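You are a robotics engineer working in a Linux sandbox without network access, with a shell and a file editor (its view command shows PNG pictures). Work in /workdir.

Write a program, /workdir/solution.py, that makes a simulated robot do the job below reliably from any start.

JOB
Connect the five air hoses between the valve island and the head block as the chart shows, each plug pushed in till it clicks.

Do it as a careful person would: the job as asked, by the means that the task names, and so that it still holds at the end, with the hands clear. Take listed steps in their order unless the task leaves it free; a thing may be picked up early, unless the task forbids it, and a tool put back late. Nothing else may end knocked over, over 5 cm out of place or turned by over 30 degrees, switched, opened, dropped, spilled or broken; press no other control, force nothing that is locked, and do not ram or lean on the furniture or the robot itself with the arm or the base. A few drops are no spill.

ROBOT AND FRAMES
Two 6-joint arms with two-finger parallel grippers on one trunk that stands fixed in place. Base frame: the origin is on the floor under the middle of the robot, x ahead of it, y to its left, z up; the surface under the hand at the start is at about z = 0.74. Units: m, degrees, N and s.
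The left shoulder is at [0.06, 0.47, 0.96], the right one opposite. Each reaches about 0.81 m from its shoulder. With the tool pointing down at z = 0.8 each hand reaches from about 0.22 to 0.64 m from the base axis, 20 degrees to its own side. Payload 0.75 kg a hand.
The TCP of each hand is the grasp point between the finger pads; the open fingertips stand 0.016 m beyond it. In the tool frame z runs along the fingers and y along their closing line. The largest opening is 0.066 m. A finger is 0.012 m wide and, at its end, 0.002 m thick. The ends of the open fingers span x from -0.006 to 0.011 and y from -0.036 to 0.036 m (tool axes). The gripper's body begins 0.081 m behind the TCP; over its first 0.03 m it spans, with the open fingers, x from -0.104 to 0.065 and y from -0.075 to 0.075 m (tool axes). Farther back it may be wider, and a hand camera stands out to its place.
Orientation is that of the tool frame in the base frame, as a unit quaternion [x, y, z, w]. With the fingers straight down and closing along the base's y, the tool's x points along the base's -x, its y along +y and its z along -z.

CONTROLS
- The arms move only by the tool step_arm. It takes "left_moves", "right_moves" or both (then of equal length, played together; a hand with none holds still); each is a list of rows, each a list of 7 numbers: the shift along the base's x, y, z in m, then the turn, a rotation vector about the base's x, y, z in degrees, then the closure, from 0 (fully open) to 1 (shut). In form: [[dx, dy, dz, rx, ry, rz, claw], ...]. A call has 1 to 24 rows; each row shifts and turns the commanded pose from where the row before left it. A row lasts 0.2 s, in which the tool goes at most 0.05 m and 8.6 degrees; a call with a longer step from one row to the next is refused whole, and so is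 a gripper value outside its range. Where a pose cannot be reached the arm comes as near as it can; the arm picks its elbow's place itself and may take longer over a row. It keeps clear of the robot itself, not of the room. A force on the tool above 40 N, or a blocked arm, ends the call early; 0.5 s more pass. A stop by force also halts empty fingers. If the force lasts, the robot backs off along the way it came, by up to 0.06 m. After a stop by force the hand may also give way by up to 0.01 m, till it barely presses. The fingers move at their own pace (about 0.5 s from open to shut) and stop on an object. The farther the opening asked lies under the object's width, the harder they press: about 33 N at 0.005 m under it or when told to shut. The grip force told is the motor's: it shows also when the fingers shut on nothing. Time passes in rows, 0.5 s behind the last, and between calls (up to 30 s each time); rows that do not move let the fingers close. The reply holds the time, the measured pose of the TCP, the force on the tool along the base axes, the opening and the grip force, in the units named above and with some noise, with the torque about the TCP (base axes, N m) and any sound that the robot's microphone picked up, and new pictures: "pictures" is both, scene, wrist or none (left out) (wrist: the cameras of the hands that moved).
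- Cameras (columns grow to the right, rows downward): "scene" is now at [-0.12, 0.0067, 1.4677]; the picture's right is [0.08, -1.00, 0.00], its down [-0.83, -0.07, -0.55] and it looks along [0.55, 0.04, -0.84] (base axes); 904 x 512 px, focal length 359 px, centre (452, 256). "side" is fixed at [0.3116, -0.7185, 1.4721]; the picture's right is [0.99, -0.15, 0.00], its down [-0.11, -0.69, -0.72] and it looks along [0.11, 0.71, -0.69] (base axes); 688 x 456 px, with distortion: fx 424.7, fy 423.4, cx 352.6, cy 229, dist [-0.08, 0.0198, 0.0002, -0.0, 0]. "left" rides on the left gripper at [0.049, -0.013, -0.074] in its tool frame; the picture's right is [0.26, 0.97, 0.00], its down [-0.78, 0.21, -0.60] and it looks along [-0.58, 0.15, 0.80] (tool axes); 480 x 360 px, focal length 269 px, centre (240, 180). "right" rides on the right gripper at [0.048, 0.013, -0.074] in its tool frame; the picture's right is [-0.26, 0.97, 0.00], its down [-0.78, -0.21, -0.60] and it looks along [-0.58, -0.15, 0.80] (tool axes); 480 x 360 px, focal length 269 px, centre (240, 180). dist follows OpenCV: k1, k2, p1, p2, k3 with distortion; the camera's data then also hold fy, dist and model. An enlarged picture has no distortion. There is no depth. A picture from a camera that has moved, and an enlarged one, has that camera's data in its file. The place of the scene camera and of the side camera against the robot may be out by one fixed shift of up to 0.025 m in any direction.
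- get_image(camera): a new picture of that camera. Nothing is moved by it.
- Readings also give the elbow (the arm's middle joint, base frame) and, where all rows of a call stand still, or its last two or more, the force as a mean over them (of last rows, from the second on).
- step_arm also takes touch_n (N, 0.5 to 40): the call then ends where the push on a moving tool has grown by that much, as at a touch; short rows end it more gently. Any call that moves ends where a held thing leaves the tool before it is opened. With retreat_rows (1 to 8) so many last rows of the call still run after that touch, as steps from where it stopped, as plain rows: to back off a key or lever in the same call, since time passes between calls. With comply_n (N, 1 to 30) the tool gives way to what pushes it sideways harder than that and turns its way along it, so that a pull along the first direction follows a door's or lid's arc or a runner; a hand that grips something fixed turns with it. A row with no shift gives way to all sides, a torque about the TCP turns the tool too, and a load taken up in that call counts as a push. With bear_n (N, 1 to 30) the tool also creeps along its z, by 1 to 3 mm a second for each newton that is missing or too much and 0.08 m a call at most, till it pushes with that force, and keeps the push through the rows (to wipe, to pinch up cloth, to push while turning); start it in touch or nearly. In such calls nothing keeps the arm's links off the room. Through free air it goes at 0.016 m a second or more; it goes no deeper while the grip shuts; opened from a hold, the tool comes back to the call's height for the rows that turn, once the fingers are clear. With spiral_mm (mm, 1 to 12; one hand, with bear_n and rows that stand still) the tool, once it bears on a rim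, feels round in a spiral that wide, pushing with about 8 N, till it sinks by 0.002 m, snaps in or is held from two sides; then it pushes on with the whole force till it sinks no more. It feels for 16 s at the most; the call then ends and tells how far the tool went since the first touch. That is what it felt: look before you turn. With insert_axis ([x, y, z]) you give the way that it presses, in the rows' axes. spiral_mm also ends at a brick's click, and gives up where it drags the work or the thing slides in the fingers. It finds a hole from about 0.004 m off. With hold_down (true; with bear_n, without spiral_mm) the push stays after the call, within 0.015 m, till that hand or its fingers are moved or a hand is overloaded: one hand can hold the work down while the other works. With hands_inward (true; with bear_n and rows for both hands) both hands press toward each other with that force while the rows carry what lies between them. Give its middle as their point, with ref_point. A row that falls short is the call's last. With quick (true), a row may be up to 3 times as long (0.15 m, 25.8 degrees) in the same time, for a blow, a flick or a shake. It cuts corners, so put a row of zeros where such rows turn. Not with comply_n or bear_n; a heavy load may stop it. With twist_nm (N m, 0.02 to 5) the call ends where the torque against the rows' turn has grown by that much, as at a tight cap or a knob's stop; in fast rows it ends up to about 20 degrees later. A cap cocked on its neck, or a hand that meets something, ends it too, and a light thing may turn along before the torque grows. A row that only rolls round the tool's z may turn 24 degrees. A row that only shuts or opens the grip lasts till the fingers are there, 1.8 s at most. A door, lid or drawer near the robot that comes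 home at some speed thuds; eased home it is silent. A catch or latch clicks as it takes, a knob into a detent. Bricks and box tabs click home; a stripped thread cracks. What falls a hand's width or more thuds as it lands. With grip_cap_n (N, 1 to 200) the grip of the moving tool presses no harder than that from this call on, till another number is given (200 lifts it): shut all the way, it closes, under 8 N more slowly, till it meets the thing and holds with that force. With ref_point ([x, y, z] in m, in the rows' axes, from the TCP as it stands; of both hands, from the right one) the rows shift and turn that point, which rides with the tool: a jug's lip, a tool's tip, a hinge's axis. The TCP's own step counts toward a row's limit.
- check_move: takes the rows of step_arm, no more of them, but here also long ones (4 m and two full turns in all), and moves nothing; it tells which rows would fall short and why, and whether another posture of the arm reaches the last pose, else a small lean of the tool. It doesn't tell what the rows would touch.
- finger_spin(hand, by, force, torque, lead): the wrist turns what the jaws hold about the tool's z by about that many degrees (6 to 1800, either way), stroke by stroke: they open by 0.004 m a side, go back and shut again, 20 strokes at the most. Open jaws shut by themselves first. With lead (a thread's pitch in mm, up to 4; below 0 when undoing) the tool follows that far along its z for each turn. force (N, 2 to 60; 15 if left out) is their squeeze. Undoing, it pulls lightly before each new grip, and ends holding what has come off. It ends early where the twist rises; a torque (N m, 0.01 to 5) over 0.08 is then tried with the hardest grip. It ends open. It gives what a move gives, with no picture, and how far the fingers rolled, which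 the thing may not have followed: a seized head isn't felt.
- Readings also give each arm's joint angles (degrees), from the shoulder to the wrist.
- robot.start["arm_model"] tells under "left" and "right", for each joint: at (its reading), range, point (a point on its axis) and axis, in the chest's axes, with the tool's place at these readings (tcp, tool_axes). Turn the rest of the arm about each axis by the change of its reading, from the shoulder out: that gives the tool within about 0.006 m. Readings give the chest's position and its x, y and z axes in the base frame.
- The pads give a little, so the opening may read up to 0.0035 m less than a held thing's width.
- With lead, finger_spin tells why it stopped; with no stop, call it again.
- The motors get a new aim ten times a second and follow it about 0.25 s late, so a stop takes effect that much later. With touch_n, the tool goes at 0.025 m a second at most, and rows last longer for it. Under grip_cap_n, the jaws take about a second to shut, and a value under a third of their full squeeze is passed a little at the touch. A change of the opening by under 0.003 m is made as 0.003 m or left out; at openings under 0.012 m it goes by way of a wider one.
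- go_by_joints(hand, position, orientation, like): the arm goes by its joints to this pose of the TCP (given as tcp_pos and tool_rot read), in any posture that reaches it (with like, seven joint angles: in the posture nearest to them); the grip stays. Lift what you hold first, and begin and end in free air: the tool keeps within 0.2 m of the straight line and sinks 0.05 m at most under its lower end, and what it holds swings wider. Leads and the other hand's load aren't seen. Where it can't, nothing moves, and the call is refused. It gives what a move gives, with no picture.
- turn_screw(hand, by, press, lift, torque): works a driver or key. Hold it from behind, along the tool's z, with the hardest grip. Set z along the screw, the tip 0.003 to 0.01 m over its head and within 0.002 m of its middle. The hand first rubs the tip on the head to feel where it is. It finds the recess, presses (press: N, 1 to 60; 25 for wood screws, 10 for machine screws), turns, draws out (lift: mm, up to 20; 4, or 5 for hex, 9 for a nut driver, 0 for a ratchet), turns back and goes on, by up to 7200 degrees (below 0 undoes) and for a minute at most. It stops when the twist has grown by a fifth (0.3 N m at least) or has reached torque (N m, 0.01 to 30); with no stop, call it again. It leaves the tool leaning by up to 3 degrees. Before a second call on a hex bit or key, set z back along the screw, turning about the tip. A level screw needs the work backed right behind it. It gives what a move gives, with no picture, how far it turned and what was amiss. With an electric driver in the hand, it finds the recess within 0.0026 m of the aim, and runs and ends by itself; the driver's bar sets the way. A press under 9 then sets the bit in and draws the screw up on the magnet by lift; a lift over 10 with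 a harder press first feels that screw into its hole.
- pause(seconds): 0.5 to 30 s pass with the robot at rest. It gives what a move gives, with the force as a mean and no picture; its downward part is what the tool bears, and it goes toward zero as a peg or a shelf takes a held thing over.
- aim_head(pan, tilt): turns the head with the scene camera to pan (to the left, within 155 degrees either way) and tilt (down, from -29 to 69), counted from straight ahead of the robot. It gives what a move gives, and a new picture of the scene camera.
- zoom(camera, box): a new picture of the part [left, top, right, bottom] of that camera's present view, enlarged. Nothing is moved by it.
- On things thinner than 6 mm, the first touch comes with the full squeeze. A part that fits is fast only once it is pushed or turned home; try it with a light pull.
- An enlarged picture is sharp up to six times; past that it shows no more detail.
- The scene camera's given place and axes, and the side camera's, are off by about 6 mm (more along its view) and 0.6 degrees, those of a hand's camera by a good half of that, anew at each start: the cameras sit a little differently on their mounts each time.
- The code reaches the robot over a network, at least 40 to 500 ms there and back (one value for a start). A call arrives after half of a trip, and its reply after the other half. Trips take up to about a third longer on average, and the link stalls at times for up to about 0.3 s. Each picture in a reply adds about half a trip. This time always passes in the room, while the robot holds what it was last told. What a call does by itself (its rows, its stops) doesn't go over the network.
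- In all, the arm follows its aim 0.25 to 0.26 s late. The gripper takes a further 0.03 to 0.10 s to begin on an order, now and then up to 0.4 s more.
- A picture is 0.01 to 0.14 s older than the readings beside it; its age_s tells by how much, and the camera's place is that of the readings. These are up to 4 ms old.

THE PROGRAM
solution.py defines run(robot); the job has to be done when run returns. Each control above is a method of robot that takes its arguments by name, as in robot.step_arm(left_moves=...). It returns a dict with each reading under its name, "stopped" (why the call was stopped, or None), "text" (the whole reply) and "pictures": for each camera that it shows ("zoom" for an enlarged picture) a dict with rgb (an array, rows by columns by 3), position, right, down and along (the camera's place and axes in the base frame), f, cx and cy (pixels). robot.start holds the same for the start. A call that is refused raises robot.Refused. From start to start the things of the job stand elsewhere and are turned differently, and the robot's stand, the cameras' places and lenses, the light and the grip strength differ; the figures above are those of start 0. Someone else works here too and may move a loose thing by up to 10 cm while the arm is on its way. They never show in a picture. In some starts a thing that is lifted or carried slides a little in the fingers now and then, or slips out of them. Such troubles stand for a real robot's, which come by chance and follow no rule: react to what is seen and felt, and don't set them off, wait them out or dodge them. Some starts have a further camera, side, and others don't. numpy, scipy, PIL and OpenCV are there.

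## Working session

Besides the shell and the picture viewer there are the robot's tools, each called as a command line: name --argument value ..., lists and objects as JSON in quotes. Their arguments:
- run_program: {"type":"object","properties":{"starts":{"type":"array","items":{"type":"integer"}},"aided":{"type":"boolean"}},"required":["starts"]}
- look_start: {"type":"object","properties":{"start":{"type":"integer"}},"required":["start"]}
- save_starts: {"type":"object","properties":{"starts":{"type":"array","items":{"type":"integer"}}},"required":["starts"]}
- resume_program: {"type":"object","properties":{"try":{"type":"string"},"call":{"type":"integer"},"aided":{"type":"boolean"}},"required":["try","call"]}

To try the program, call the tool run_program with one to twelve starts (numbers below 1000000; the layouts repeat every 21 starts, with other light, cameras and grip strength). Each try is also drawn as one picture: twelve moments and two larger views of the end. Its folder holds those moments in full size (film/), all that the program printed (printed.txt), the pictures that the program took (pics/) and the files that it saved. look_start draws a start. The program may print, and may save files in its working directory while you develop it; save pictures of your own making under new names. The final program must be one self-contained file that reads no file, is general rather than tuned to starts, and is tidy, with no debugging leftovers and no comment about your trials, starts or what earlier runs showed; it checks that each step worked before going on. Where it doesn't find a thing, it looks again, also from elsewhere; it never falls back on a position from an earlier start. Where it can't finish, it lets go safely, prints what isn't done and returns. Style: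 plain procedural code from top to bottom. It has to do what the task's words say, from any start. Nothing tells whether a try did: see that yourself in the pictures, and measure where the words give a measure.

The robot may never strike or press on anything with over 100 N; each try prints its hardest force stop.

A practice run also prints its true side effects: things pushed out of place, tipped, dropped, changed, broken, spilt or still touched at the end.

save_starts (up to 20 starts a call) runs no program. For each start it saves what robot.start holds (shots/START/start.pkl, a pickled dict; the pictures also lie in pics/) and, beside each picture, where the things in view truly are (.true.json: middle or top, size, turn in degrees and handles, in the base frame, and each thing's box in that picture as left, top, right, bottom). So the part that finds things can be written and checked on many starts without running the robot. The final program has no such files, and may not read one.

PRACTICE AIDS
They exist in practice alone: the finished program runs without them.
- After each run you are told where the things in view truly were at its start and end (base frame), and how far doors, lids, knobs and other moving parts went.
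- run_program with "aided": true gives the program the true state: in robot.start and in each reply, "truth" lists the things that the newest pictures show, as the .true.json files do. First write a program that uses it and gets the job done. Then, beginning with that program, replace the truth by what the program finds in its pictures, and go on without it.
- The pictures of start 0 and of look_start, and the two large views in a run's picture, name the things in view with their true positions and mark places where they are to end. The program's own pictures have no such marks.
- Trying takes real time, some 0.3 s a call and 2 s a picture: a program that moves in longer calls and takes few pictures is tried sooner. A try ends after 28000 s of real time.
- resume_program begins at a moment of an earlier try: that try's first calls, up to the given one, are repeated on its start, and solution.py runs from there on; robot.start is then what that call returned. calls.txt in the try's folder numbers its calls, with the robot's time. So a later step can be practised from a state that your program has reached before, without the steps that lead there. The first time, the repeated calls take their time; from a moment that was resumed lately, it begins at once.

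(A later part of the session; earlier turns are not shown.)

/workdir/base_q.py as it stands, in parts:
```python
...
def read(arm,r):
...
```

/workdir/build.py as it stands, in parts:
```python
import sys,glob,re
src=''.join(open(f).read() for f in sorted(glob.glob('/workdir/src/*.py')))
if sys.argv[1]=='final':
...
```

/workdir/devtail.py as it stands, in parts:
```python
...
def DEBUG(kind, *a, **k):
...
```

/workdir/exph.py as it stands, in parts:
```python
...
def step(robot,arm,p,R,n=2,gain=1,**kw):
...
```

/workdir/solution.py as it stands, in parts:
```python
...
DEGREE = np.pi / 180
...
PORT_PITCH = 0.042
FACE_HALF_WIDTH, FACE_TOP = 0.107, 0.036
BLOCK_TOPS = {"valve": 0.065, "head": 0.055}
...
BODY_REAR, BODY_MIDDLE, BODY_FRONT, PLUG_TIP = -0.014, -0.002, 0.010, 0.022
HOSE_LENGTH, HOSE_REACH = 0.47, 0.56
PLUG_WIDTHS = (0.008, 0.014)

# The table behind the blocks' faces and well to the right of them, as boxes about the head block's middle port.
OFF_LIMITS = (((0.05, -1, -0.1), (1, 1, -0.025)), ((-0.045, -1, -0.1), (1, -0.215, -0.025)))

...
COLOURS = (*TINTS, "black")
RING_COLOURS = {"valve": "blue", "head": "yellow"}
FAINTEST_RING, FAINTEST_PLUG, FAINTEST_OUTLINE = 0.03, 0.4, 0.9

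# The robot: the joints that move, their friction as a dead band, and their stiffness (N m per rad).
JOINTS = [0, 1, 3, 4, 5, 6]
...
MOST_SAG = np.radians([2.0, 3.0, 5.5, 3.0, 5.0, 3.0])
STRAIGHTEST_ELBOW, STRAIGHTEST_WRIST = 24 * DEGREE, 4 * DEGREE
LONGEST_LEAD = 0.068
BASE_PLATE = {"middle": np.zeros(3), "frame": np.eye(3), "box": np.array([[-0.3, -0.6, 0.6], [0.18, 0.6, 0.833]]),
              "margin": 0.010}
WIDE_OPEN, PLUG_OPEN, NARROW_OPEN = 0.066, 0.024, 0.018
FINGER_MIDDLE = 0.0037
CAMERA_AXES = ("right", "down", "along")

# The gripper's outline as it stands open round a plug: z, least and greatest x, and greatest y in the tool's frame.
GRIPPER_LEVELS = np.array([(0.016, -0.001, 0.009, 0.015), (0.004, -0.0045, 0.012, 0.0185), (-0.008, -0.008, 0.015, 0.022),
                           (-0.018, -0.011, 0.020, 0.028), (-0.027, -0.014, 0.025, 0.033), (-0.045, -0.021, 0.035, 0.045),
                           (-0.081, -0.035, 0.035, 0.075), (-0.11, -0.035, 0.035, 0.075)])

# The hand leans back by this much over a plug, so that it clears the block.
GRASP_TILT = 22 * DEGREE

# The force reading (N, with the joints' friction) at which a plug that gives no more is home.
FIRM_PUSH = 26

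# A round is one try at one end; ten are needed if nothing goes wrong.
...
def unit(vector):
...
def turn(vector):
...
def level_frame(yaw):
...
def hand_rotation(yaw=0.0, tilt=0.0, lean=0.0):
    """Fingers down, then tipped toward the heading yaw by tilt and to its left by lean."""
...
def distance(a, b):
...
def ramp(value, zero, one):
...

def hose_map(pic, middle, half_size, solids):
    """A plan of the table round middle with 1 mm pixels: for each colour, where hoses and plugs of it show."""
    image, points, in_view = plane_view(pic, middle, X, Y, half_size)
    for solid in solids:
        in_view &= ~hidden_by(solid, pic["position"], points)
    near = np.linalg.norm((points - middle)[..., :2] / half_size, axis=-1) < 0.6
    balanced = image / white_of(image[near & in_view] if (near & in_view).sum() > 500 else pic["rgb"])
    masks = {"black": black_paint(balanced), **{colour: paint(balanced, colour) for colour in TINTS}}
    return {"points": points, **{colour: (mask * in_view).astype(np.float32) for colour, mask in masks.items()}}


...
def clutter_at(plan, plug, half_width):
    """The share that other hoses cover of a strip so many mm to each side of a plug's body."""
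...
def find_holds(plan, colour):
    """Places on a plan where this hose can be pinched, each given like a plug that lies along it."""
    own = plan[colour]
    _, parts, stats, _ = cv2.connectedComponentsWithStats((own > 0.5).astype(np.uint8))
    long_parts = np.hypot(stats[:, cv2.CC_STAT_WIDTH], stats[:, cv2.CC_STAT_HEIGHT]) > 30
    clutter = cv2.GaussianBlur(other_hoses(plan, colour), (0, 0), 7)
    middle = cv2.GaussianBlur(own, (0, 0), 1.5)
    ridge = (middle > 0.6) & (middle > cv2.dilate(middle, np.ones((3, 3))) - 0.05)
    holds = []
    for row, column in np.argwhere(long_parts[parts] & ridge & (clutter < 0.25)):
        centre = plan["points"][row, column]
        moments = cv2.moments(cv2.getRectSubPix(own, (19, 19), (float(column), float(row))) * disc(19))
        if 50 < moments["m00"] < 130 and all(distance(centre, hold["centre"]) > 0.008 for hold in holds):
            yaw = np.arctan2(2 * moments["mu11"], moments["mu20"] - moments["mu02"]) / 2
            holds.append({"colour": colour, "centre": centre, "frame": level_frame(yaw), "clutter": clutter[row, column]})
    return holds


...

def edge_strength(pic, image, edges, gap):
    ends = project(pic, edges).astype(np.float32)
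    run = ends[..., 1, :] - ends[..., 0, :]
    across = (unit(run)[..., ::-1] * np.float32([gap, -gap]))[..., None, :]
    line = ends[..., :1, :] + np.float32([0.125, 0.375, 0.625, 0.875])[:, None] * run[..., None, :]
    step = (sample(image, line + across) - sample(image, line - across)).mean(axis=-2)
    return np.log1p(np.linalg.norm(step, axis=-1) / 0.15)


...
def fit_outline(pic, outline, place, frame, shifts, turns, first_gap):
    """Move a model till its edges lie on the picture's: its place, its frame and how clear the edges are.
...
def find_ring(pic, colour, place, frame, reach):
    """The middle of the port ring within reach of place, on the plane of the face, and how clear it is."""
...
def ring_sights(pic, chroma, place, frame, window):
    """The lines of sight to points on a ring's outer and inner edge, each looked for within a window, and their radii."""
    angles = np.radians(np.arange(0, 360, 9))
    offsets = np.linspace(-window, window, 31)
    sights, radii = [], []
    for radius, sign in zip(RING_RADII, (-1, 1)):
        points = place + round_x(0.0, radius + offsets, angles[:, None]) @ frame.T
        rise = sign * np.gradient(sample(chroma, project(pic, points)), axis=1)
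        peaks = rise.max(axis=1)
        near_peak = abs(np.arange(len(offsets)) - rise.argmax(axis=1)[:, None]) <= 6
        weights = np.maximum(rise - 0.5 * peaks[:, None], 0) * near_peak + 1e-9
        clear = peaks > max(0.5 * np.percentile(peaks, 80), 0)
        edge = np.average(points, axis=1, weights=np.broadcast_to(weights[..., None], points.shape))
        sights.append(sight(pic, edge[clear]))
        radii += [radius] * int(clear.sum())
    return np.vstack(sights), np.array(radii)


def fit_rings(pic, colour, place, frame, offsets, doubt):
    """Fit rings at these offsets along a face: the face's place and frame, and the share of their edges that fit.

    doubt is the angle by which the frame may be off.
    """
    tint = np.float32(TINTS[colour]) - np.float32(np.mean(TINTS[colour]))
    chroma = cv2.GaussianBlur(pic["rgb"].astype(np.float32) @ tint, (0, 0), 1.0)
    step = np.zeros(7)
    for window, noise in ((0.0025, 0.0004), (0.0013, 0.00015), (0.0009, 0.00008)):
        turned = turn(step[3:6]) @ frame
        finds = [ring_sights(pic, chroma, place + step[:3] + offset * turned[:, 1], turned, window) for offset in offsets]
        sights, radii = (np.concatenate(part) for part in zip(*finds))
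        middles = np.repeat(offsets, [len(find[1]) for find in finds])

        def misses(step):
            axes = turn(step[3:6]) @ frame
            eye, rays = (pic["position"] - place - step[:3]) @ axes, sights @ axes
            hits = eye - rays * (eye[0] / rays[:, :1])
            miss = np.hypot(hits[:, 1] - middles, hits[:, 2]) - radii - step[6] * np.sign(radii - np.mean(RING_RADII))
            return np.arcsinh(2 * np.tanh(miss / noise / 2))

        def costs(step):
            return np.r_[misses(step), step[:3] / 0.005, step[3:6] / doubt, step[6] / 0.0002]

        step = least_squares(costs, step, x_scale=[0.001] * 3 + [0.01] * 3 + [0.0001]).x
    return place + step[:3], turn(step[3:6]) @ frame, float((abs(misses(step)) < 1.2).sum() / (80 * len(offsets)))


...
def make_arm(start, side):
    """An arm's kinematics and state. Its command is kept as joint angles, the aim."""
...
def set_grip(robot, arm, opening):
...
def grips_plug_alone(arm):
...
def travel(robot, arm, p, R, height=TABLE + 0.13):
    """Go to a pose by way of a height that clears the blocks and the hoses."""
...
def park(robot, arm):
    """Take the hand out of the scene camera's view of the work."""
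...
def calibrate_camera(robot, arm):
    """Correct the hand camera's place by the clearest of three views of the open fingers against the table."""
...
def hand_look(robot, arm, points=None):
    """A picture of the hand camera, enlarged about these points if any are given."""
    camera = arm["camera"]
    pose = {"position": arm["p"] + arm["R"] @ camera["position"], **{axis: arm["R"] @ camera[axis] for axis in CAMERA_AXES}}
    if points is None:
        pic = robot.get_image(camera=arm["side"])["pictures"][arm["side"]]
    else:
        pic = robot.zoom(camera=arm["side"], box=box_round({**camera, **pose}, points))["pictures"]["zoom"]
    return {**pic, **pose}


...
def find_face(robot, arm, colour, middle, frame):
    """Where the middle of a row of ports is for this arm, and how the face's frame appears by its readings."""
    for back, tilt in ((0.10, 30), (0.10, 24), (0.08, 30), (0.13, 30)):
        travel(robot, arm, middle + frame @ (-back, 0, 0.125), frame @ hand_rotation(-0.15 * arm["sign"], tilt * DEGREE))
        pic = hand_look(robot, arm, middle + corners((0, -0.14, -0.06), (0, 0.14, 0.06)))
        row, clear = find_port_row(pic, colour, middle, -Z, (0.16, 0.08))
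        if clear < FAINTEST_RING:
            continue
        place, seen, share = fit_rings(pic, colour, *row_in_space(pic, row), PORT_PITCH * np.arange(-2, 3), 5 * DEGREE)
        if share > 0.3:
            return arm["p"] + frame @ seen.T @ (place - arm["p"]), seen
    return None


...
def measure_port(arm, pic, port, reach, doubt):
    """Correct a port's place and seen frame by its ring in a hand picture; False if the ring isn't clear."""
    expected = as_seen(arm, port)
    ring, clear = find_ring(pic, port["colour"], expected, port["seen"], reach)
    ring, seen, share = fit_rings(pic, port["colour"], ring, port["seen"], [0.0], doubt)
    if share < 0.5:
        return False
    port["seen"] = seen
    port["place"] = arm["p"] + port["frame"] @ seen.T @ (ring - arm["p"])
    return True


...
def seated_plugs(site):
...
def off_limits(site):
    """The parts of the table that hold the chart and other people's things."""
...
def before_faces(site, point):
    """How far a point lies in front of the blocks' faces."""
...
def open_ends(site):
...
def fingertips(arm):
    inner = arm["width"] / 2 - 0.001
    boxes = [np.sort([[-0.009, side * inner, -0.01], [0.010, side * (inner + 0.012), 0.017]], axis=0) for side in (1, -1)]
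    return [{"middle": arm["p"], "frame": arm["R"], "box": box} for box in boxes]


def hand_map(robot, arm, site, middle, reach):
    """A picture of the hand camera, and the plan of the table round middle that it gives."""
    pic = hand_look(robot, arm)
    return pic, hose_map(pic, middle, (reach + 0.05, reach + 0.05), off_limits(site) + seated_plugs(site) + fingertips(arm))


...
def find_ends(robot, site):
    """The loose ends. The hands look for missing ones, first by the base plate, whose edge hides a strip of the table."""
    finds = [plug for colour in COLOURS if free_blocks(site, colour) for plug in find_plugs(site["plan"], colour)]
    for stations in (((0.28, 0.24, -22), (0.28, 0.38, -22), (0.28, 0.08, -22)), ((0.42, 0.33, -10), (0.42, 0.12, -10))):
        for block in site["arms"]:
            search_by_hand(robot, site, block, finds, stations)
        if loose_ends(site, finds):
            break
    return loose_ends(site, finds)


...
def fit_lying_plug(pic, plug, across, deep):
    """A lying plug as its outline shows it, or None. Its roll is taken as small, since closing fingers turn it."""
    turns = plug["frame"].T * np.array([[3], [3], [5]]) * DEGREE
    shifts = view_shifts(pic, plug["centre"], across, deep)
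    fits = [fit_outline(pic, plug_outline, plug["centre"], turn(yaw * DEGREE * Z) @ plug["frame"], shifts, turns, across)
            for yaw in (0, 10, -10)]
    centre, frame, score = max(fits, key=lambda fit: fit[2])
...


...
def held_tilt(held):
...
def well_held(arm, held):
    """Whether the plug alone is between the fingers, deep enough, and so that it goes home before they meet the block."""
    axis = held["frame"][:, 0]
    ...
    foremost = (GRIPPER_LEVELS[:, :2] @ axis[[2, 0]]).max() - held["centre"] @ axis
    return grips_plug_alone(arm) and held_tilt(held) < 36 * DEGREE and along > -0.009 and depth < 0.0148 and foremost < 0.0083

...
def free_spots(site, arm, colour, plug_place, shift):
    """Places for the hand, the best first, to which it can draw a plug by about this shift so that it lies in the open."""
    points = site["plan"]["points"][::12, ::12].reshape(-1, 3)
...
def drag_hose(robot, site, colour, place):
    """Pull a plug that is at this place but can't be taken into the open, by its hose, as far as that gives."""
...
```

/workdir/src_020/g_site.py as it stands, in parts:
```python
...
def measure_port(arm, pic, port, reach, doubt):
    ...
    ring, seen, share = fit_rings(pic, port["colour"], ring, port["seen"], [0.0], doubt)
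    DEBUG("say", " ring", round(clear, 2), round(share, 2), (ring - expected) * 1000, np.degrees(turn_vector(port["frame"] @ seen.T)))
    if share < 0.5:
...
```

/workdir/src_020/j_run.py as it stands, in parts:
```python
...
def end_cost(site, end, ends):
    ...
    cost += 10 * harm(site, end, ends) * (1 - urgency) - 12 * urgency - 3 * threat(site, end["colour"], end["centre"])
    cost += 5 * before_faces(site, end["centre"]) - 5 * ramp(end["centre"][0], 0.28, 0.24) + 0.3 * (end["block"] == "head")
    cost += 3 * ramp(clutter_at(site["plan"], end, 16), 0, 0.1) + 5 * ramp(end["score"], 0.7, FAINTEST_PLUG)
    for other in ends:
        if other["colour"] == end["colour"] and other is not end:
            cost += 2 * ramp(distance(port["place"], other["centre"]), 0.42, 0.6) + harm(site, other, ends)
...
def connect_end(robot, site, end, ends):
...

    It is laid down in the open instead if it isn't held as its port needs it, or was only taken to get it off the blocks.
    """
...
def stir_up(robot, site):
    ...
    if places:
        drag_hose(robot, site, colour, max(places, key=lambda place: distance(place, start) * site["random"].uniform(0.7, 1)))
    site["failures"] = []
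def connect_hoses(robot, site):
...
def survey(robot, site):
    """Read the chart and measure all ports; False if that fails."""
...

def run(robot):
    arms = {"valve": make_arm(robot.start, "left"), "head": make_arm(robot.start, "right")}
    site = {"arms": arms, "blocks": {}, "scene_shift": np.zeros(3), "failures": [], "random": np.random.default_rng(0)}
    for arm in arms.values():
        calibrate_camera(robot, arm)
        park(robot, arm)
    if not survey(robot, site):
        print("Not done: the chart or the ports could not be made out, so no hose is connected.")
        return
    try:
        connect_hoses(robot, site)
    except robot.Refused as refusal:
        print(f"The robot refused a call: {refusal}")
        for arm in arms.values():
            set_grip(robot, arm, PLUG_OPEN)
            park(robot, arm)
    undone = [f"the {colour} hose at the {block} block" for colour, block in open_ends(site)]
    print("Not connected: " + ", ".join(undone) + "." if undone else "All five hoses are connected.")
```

```bash
cd /workdir; python3 - <<'E'
import glob
F={f:open(f).read() for f in glob.glob('src/*.py')}
def rep(a,b,n=1):
    hits=[f for f in F if a in F[f]]
    assert len(hits)==1 and F[hits[0]].count(a)==n,(a,hits)
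    F[hits[0]]=F[hits[0]].replace(a,b)
rep('FACE_HALF_WIDTH, FACE_TOP = 0.107, 0.036','FACE_HALF_WIDTH = 0.107')
rep('''GRIPPER_LEVELS = np.array([(0.016, -0.001, 0.009, 0.015), (0.004, -0.0045, 0.012, 0.0185), (-0.008, -0.008, 0.015, 0.022),
                           (-0.018, -0.011, 0.020, 0.028), (-0.027, -0.014, 0.025, 0.033), (-0.045, -0.021, 0.035, 0.045),
                           (-0.081, -0.035, 0.035, 0.075), (-0.11, -0.035, 0.035, 0.075)])''',
'''GRIPPER_LEVELS = np.array([
    (0.016, -0.001, 0.009, 0.015),
    (0.004, -0.0045, 0.012, 0.0185),
    (-0.008, -0.008, 0.015, 0.022),
    (-0.018, -0.011, 0.020, 0.028),
    (-0.027, -0.014, 0.025, 0.033),
    (-0.045, -0.021, 0.035, 0.045),
    (-0.081, -0.035, 0.035, 0.075),
    (-0.110, -0.035, 0.035, 0.075),
])''')
rep('''BASE_PLATE = {"middle": np.zeros(3), "frame": np.eye(3), "box": np.array([[-0.3, -0.6, 0.6], [0.18, 0.6, 0.833]]),
              "margin": 0.010}
WIDE_OPEN, PLUG_OPEN, NARROW_OPEN = 0.066, 0.024, 0.018
FINGER_MIDDLE = 0.0037
CAMERA_AXES = ("right", "down", "along")
''','''CAMERA_AXES = ("right", "down", "along")

# How far (m) the command may lie beyond the hand while it presses.
LONGEST_LEAD = 0.068

# A solid is a box in a frame of its own, with a margin that the hands keep from it.
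BASE_PLATE = {"middle": np.zeros(3), "frame": np.eye(3), "box": np.array([[-0.3, -0.6, 0.6], [0.18, 0.6, 0.833]]),
              "margin": 0.010}

# The gripper's openings, and the middle of its fingertips along the tool's x.
WIDE_OPEN, PLUG_OPEN, NARROW_OPEN = 0.066, 0.024, 0.018
FINGER_MIDDLE = 0.0037
''')
rep('''4 * DEGREE
LONGEST_LEAD = 0.068
''','''4 * DEGREE
''')
rep('''HOSE_LENGTH, HOSE_REACH = 0.47, 0.56
PLUG_WIDTHS = (0.008, 0.014)
''','''HOSE_LENGTH, HOSE_REACH = 0.47, 0.56

# The opening reads between these when the fingers are shut on a plug alone.
PLUG_WIDTHS = (0.008, 0.014)
''')
rep('''RING_COLOURS = {"valve": "blue", "head": "yellow"}
''','''RING_COLOURS = {"valve": "blue", "head": "yellow"}

# The least scores at which a ring, a plug on the table's plan and a fitted outline count as seen.
''')
rep('''def hose_map(pic, middle, half_size, solids):''','''def hose_map(pic, middle, half_size, in_the_way):''')
rep('''    for solid in solids:
        in_view''','''    for solid in in_the_way:
        in_view''')
rep('''    run = ends[..., 1, :] - ends[..., 0, :]
    across = (unit(run)[..., ::-1] * np.float32([gap, -gap]))[..., None, :]
    line = ends[..., :1, :] + np.float32([0.125, 0.375, 0.625, 0.875])[:, None] * run[..., None, :]''',
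'''    span = ends[..., 1, :] - ends[..., 0, :]
    across = (unit(span)[..., ::-1] * np.float32([gap, -gap]))[..., None, :]
    line = ends[..., :1, :] + np.float32([0.125, 0.375, 0.625, 0.875])[:, None] * span[..., None, :]''')
rep('''def edge_strength(pic, image, edges, gap):
''','''def edge_strength(pic, image, edges, gap):
    """How much the image changes across each edge, within so many pixels of it."""
''')
rep('''    ring, clear = find_ring(pic, port["colour"], expected, port["seen"], reach)''','''    ring, _ = find_ring(pic, port["colour"], expected, port["seen"], reach)''')
rep('''DEBUG("say", " ring", round(clear, 2), round(share, 2)''','''DEBUG("say", " ring", round(share, 2)''')
rep('''            holds.append({"colour": colour, "centre": centre, "frame": level_frame(yaw), "clutter": clutter[row, column]})''',
'''            holds.append({"colour": colour, "centre": centre, "frame": level_frame(yaw),
                          "clutter": clutter[row, column]})''')
rep('''"""The lines of sight to points on a ring's outer and inner edge, each looked for within a window, and their radii."""''',
'''"""Lines of sight to points on a ring's outer and inner edge, each looked for within a window, and their radii."""''')
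rep('''        finds = [ring_sights(pic, chroma, place + step[:3] + offset * turned[:, 1], turned, window) for offset in offsets]''',
'''        finds = [ring_sights(pic, chroma, place + step[:3] + offset * turned[:, 1], turned, window)
                 for offset in offsets]''')
rep('''    pose = {"position": arm["p"] + arm["R"] @ camera["position"], **{axis: arm["R"] @ camera[axis] for axis in CAMERA_AXES}}''',
'''    pose = {axis: arm["R"] @ camera[axis] for axis in CAMERA_AXES}
    pose["position"] = arm["p"] + arm["R"] @ camera["position"]''')
rep('''        travel(robot, arm, middle + frame @ (-back, 0, 0.125), frame @ hand_rotation(-0.15 * arm["sign"], tilt * DEGREE))''',
'''        R = frame @ hand_rotation(-0.15 * arm["sign"], tilt * DEGREE)
        travel(robot, arm, middle + frame @ (-back, 0, 0.125), R)''')
rep('''    boxes = [np.sort([[-0.009, side * inner, -0.01], [0.010, side * (inner + 0.012), 0.017]], axis=0) for side in (1, -1)]''',
'''    boxes = [np.sort([[-0.009, side * inner, -0.01], [0.010, side * (inner + 0.012), 0.017]], axis=0)
             for side in (1, -1)]''')
rep('''    return pic, hose_map(pic, middle, (reach + 0.05, reach + 0.05), off_limits(site) + seated_plugs(site) + fingertips(arm))''',
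'''    in_the_way = off_limits(site) + seated_plugs(site) + fingertips(arm)
    return pic, hose_map(pic, middle, (reach + 0.05, reach + 0.05), in_the_way)''')
rep('''"""The loose ends. The hands look for missing ones, first by the base plate, whose edge hides a strip of the table."""''',
'''"""The loose ends. The hands look for missing ones, first in the strip that the robot's base plate hides."""''')
rep('''    for stations in (((0.28, 0.24, -22), (0.28, 0.38, -22), (0.28, 0.08, -22)), ((0.42, 0.33, -10), (0.42, 0.12, -10))):''',
'''    near, far = ((0.28, 0.24, -22), (0.28, 0.38, -22), (0.28, 0.08, -22)), ((0.42, 0.33, -10), (0.42, 0.12, -10))
    for stations in (near, far):''')
rep('''    fits = [fit_outline(pic, plug_outline, plug["centre"], turn(yaw * DEGREE * Z) @ plug["frame"], shifts, turns, across)
            for yaw in (0, 10, -10)]''','''    fits = [fit_outline(pic, plug_outline, plug["centre"], level_frame(yaw) @ plug["frame"], shifts, turns, across)
            for yaw in np.radians([0, 10, -10])]''')
rep('''"""Whether the plug alone is between the fingers, deep enough, and so that it goes home before they meet the block."""''',
'''"""Whether the plug alone is between the fingers, deep enough, and will be home before they meet the block."""''')
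rep('''    return grips_plug_alone(arm) and held_tilt(held) < 36 * DEGREE and along > -0.009 and depth < 0.0148 and foremost < 0.0083''',
'''    firm = grips_plug_alone(arm) and along > -0.009 and depth < 0.0148
    return firm and held_tilt(held) < 36 * DEGREE and foremost < 0.0083''')
rep('''"""Places for the hand, the best first, to which it can draw a plug by about this shift so that it lies in the open."""''',
'''"""Places for the hand, the best first, to which it can draw a plug into the open by about this shift."""''')
rep('''    cost += 5 * before_faces(site, end["centre"]) - 5 * ramp(end["centre"][0], 0.28, 0.24) + 0.3 * (end["block"] == "head")
    cost += 3 * ramp(clutter_at(site["plan"], end, 16), 0, 0.1) + 5 * ramp(end["score"], 0.7, FAINTEST_PLUG)
''','''    cost += 5 * before_faces(site, end["centre"]) - 5 * ramp(end["centre"][0], 0.28, 0.24)
    cost += 3 * ramp(clutter_at(site["plan"], end, 16), 0, 0.1) + 5 * ramp(end["score"], 0.7, FAINTEST_PLUG)
    cost += 0.3 * (end["block"] == "head")
''')
rep('''    It is laid down in the open instead if it isn't held as its port needs it, or was only taken to get it off the blocks.''',
'''    It is laid down in the open instead if it isn't held as its port needs it, or was only taken off the blocks.''')
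rep('''        drag_hose(robot, site, colour, max(places, key=lambda place: distance(place, start) * site["random"].uniform(0.7, 1)))''',
'''        far = max(places, key=lambda place: distance(place, start) * site["random"].uniform(0.7, 1))
        drag_hose(robot, site, colour, far)''')
old=F['src/j_run.py']; i=old.index('def run(robot):')
F['src/j_run.py']=old[:i]+'''def run(robot):
    arms = {"valve": make_arm(robot.start, "left"), "head": make_arm(robot.start, "right")}
    site = {"arms": arms, "blocks": {}, "hoses": {}, "scene_shift": np.zeros(3), "failures": [],
            "random": np.random.default_rng(0)}
    try:
        for arm in arms.values():
            calibrate_camera(robot, arm)
            park(robot, arm)
        if survey(robot, site):
            connect_hoses(robot, site)
    except robot.Refused as refusal:
        print(f"The robot refused a call: {refusal}")
        for arm in arms.values():
            set_grip(robot, arm, PLUG_OPEN)
            park(robot, arm)
    if not site["hoses"]:
        print("Not done: the chart or the ports could not be made out, so no hose is connected.")
    elif open_ends(site):
        print("Not connected:", ", ".join(f"the {colour} hose at the {block} block" for colour, block in open_ends(site)))
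    else:
        print("All five hoses are connected.")
'''
for f,s in F.items(): open(f,'w').write(s)
E
python3 build.py final; python3 lint.py; sed -n 1,95p solution.py
```

```text
edge_model undefined {'groups'}
unused function run
1482 122 print("Not connected:", ", ".join(f"the {colour} hose at the
"""Connect the five air hoses between the valve island and the head block as the chart shows.

The scene camera finds the ports, reads the chart and finds the loose plugs. The hand cameras
measure plugs and ports by fitting edge models to their pictures. Each plug is levelled in front
of its port, led in along the port's axis and pushed until it clicks.
"""
import itertools

import cv2
import numpy as np
from scipy.linalg import block_diag
from scipy.optimize import least_squares, linear_sum_assignment
from scipy.spatial.transform import Rotation

X, Y, Z = np.eye(3)
DEGREE = np.pi / 180

# The room and the parts (m). A plug's frame has x toward its tip, a port's has x into the block.
TABLE = 0.74
TABLE_MIDDLE, TABLE_HALF_SIZE = np.array([0.39, 0.0, 0.7469]), (0.22, 0.52)
PORT_HEIGHT = 0.040
PORT_PITCH = 0.042
FACE_HALF_WIDTH = 0.107
BLOCK_TOPS = {"valve": 0.065, "head": 0.055}
RING_RADII = (0.00793, 0.0052)
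PLUG_RADIUS = 0.0075
PLUG_REST = 0.0069
BODY_REAR, BODY_MIDDLE, BODY_FRONT, PLUG_TIP = -0.014, -0.002, 0.010, 0.022
HOSE_LENGTH, HOSE_REACH = 0.47, 0.56

# The opening reads between these when the fingers are shut on a plug alone.
PLUG_WIDTHS = (0.008, 0.014)

# The table behind the blocks' faces and well to the right of them, as boxes about the head block's middle port.
OFF_LIMITS = (((0.05, -1, -0.1), (1, 1, -0.025)), ((-0.045, -1, -0.1), (1, -0.215, -0.025)))

# Colours as a share of the table's brightness in red, green and blue.
TINTS = {
    "red": (0.99, 0.37, 0.41),
    "blue": (0.31, 0.54, 1.10),
    "yellow": (1.14, 0.97, 0.25),
    "green": (0.31, 0.75, 0.55),
}
COLOURS = (*TINTS, "black")
RING_COLOURS = {"valve": "blue", "head": "yellow"}

# The least scores at which a ring, a plug on the table's plan and a fitted outline count as seen.
FAINTEST_RING, FAINTEST_PLUG, FAINTEST_OUTLINE = 0.03, 0.4, 0.9

# The robot: the joints that move, their friction as a dead band, and their stiffness (N m per rad).
JOINTS = [0, 1, 3, 4, 5, 6]
PLAY = np.radians([0.25, 0.66, 0.40, 0.14, 0.11, 0.28])
STIFFNESS = np.array([60.0, 265.0, 227.0, 60.0, 140.0, 11.0])
MOST_SAG = np.radians([2.0, 3.0, 5.5, 3.0, 5.0, 3.0])
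STRAIGHTEST_ELBOW, STRAIGHTEST_WRIST = 24 * DEGREE, 4 * DEGREE
CAMERA_AXES = ("right", "down", "along")

# How far (m) the command may lie beyond the hand while it presses.
LONGEST_LEAD = 0.068

# A solid is a box in a frame of its own, with a margin that the hands keep from it.
BASE_PLATE = {"middle": np.zeros(3), "frame": np.eye(3), "box": np.array([[-0.3, -0.6, 0.6], [0.18, 0.6, 0.833]]),
              "margin": 0.010}

# The gripper's openings, and the middle of its fingertips along the tool's x.
WIDE_OPEN, PLUG_OPEN, NARROW_OPEN = 0.066, 0.024, 0.018
FINGER_MIDDLE = 0.0037

# The gripper's outline as it stands open round a plug: z, least and greatest x, and greatest y in the tool's frame.
GRIPPER_LEVELS = np.array([
    (0.016, -0.001, 0.009, 0.015),
    (0.004, -0.0045, 0.012, 0.0185),
    (-0.008, -0.008, 0.015, 0.022),
    (-0.018, -0.011, 0.020, 0.028),
    (-0.027, -0.014, 0.025, 0.033),
    (-0.045, -0.021, 0.035, 0.045),
    (-0.081, -0.035, 0.035, 0.075),
    (-0.110, -0.035, 0.035, 0.075),
])

# The hand leans back by this much over a plug, so that it clears the block.
GRASP_TILT = 22 * DEGREE

# The force reading (N, with the joints' friction) at which a plug that gives no more is home.
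FIRM_PUSH = 26

# A round is one try at one end; ten are needed if nothing goes wrong.
MOST_ROUNDS = 50


# ---------------------------------------------------------------- geometry

def unit(vector):
    return vector / np.maximum(np.linalg.norm(vector, axis=-1, keepdims=True), 1e-12)
```

```bash
cd /workdir; python3 - <<'E'
p='src/j_run.py'; s=open(p).read()
s=s.replace('''        print("Not connected:", ", ".join(f"the {colour} hose at the {block} block" for colour, block in open_ends(site)))
''','''        for colour, block in open_ends(site):
            print(f"Not done: the {colour} hose is not connected to the {block} block.")
''')
open(p,'w').write(s)
E
python3 build.py final; python3 lint.py; tail -25 solution.py; python3 build.py dev MAX_T=2600
```

```text
edge_model undefined {'groups'}
unused function run
    return True


def run(robot):
    arms = {"valve": make_arm(robot.start, "left"), "head": make_arm(robot.start, "right")}
    site = {"arms": arms, "blocks": {}, "hoses": {}, "scene_shift": np.zeros(3), "failures": [],
            "random": np.random.default_rng(0)}
    try:
        for arm in arms.values():
            calibrate_camera(robot, arm)
            park(robot, arm)
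        if survey(robot, site):
            connect_hoses(robot, site)
    except robot.Refused as refusal:
        print(f"The robot refused a call: {refusal}")
        for arm in arms.values():
            set_grip(robot, arm, PLUG_OPEN)
            park(robot, arm)
    if not site["hoses"]:
        print("Not done: the chart or the ports could not be made out, so no hose is connected.")
    elif open_ends(site):
        for colour, block in open_ends(site):
            print(f"Not done: the {colour} hose is not connected to the {block} block.")
    else:
        print("All five hoses are connected.")
```

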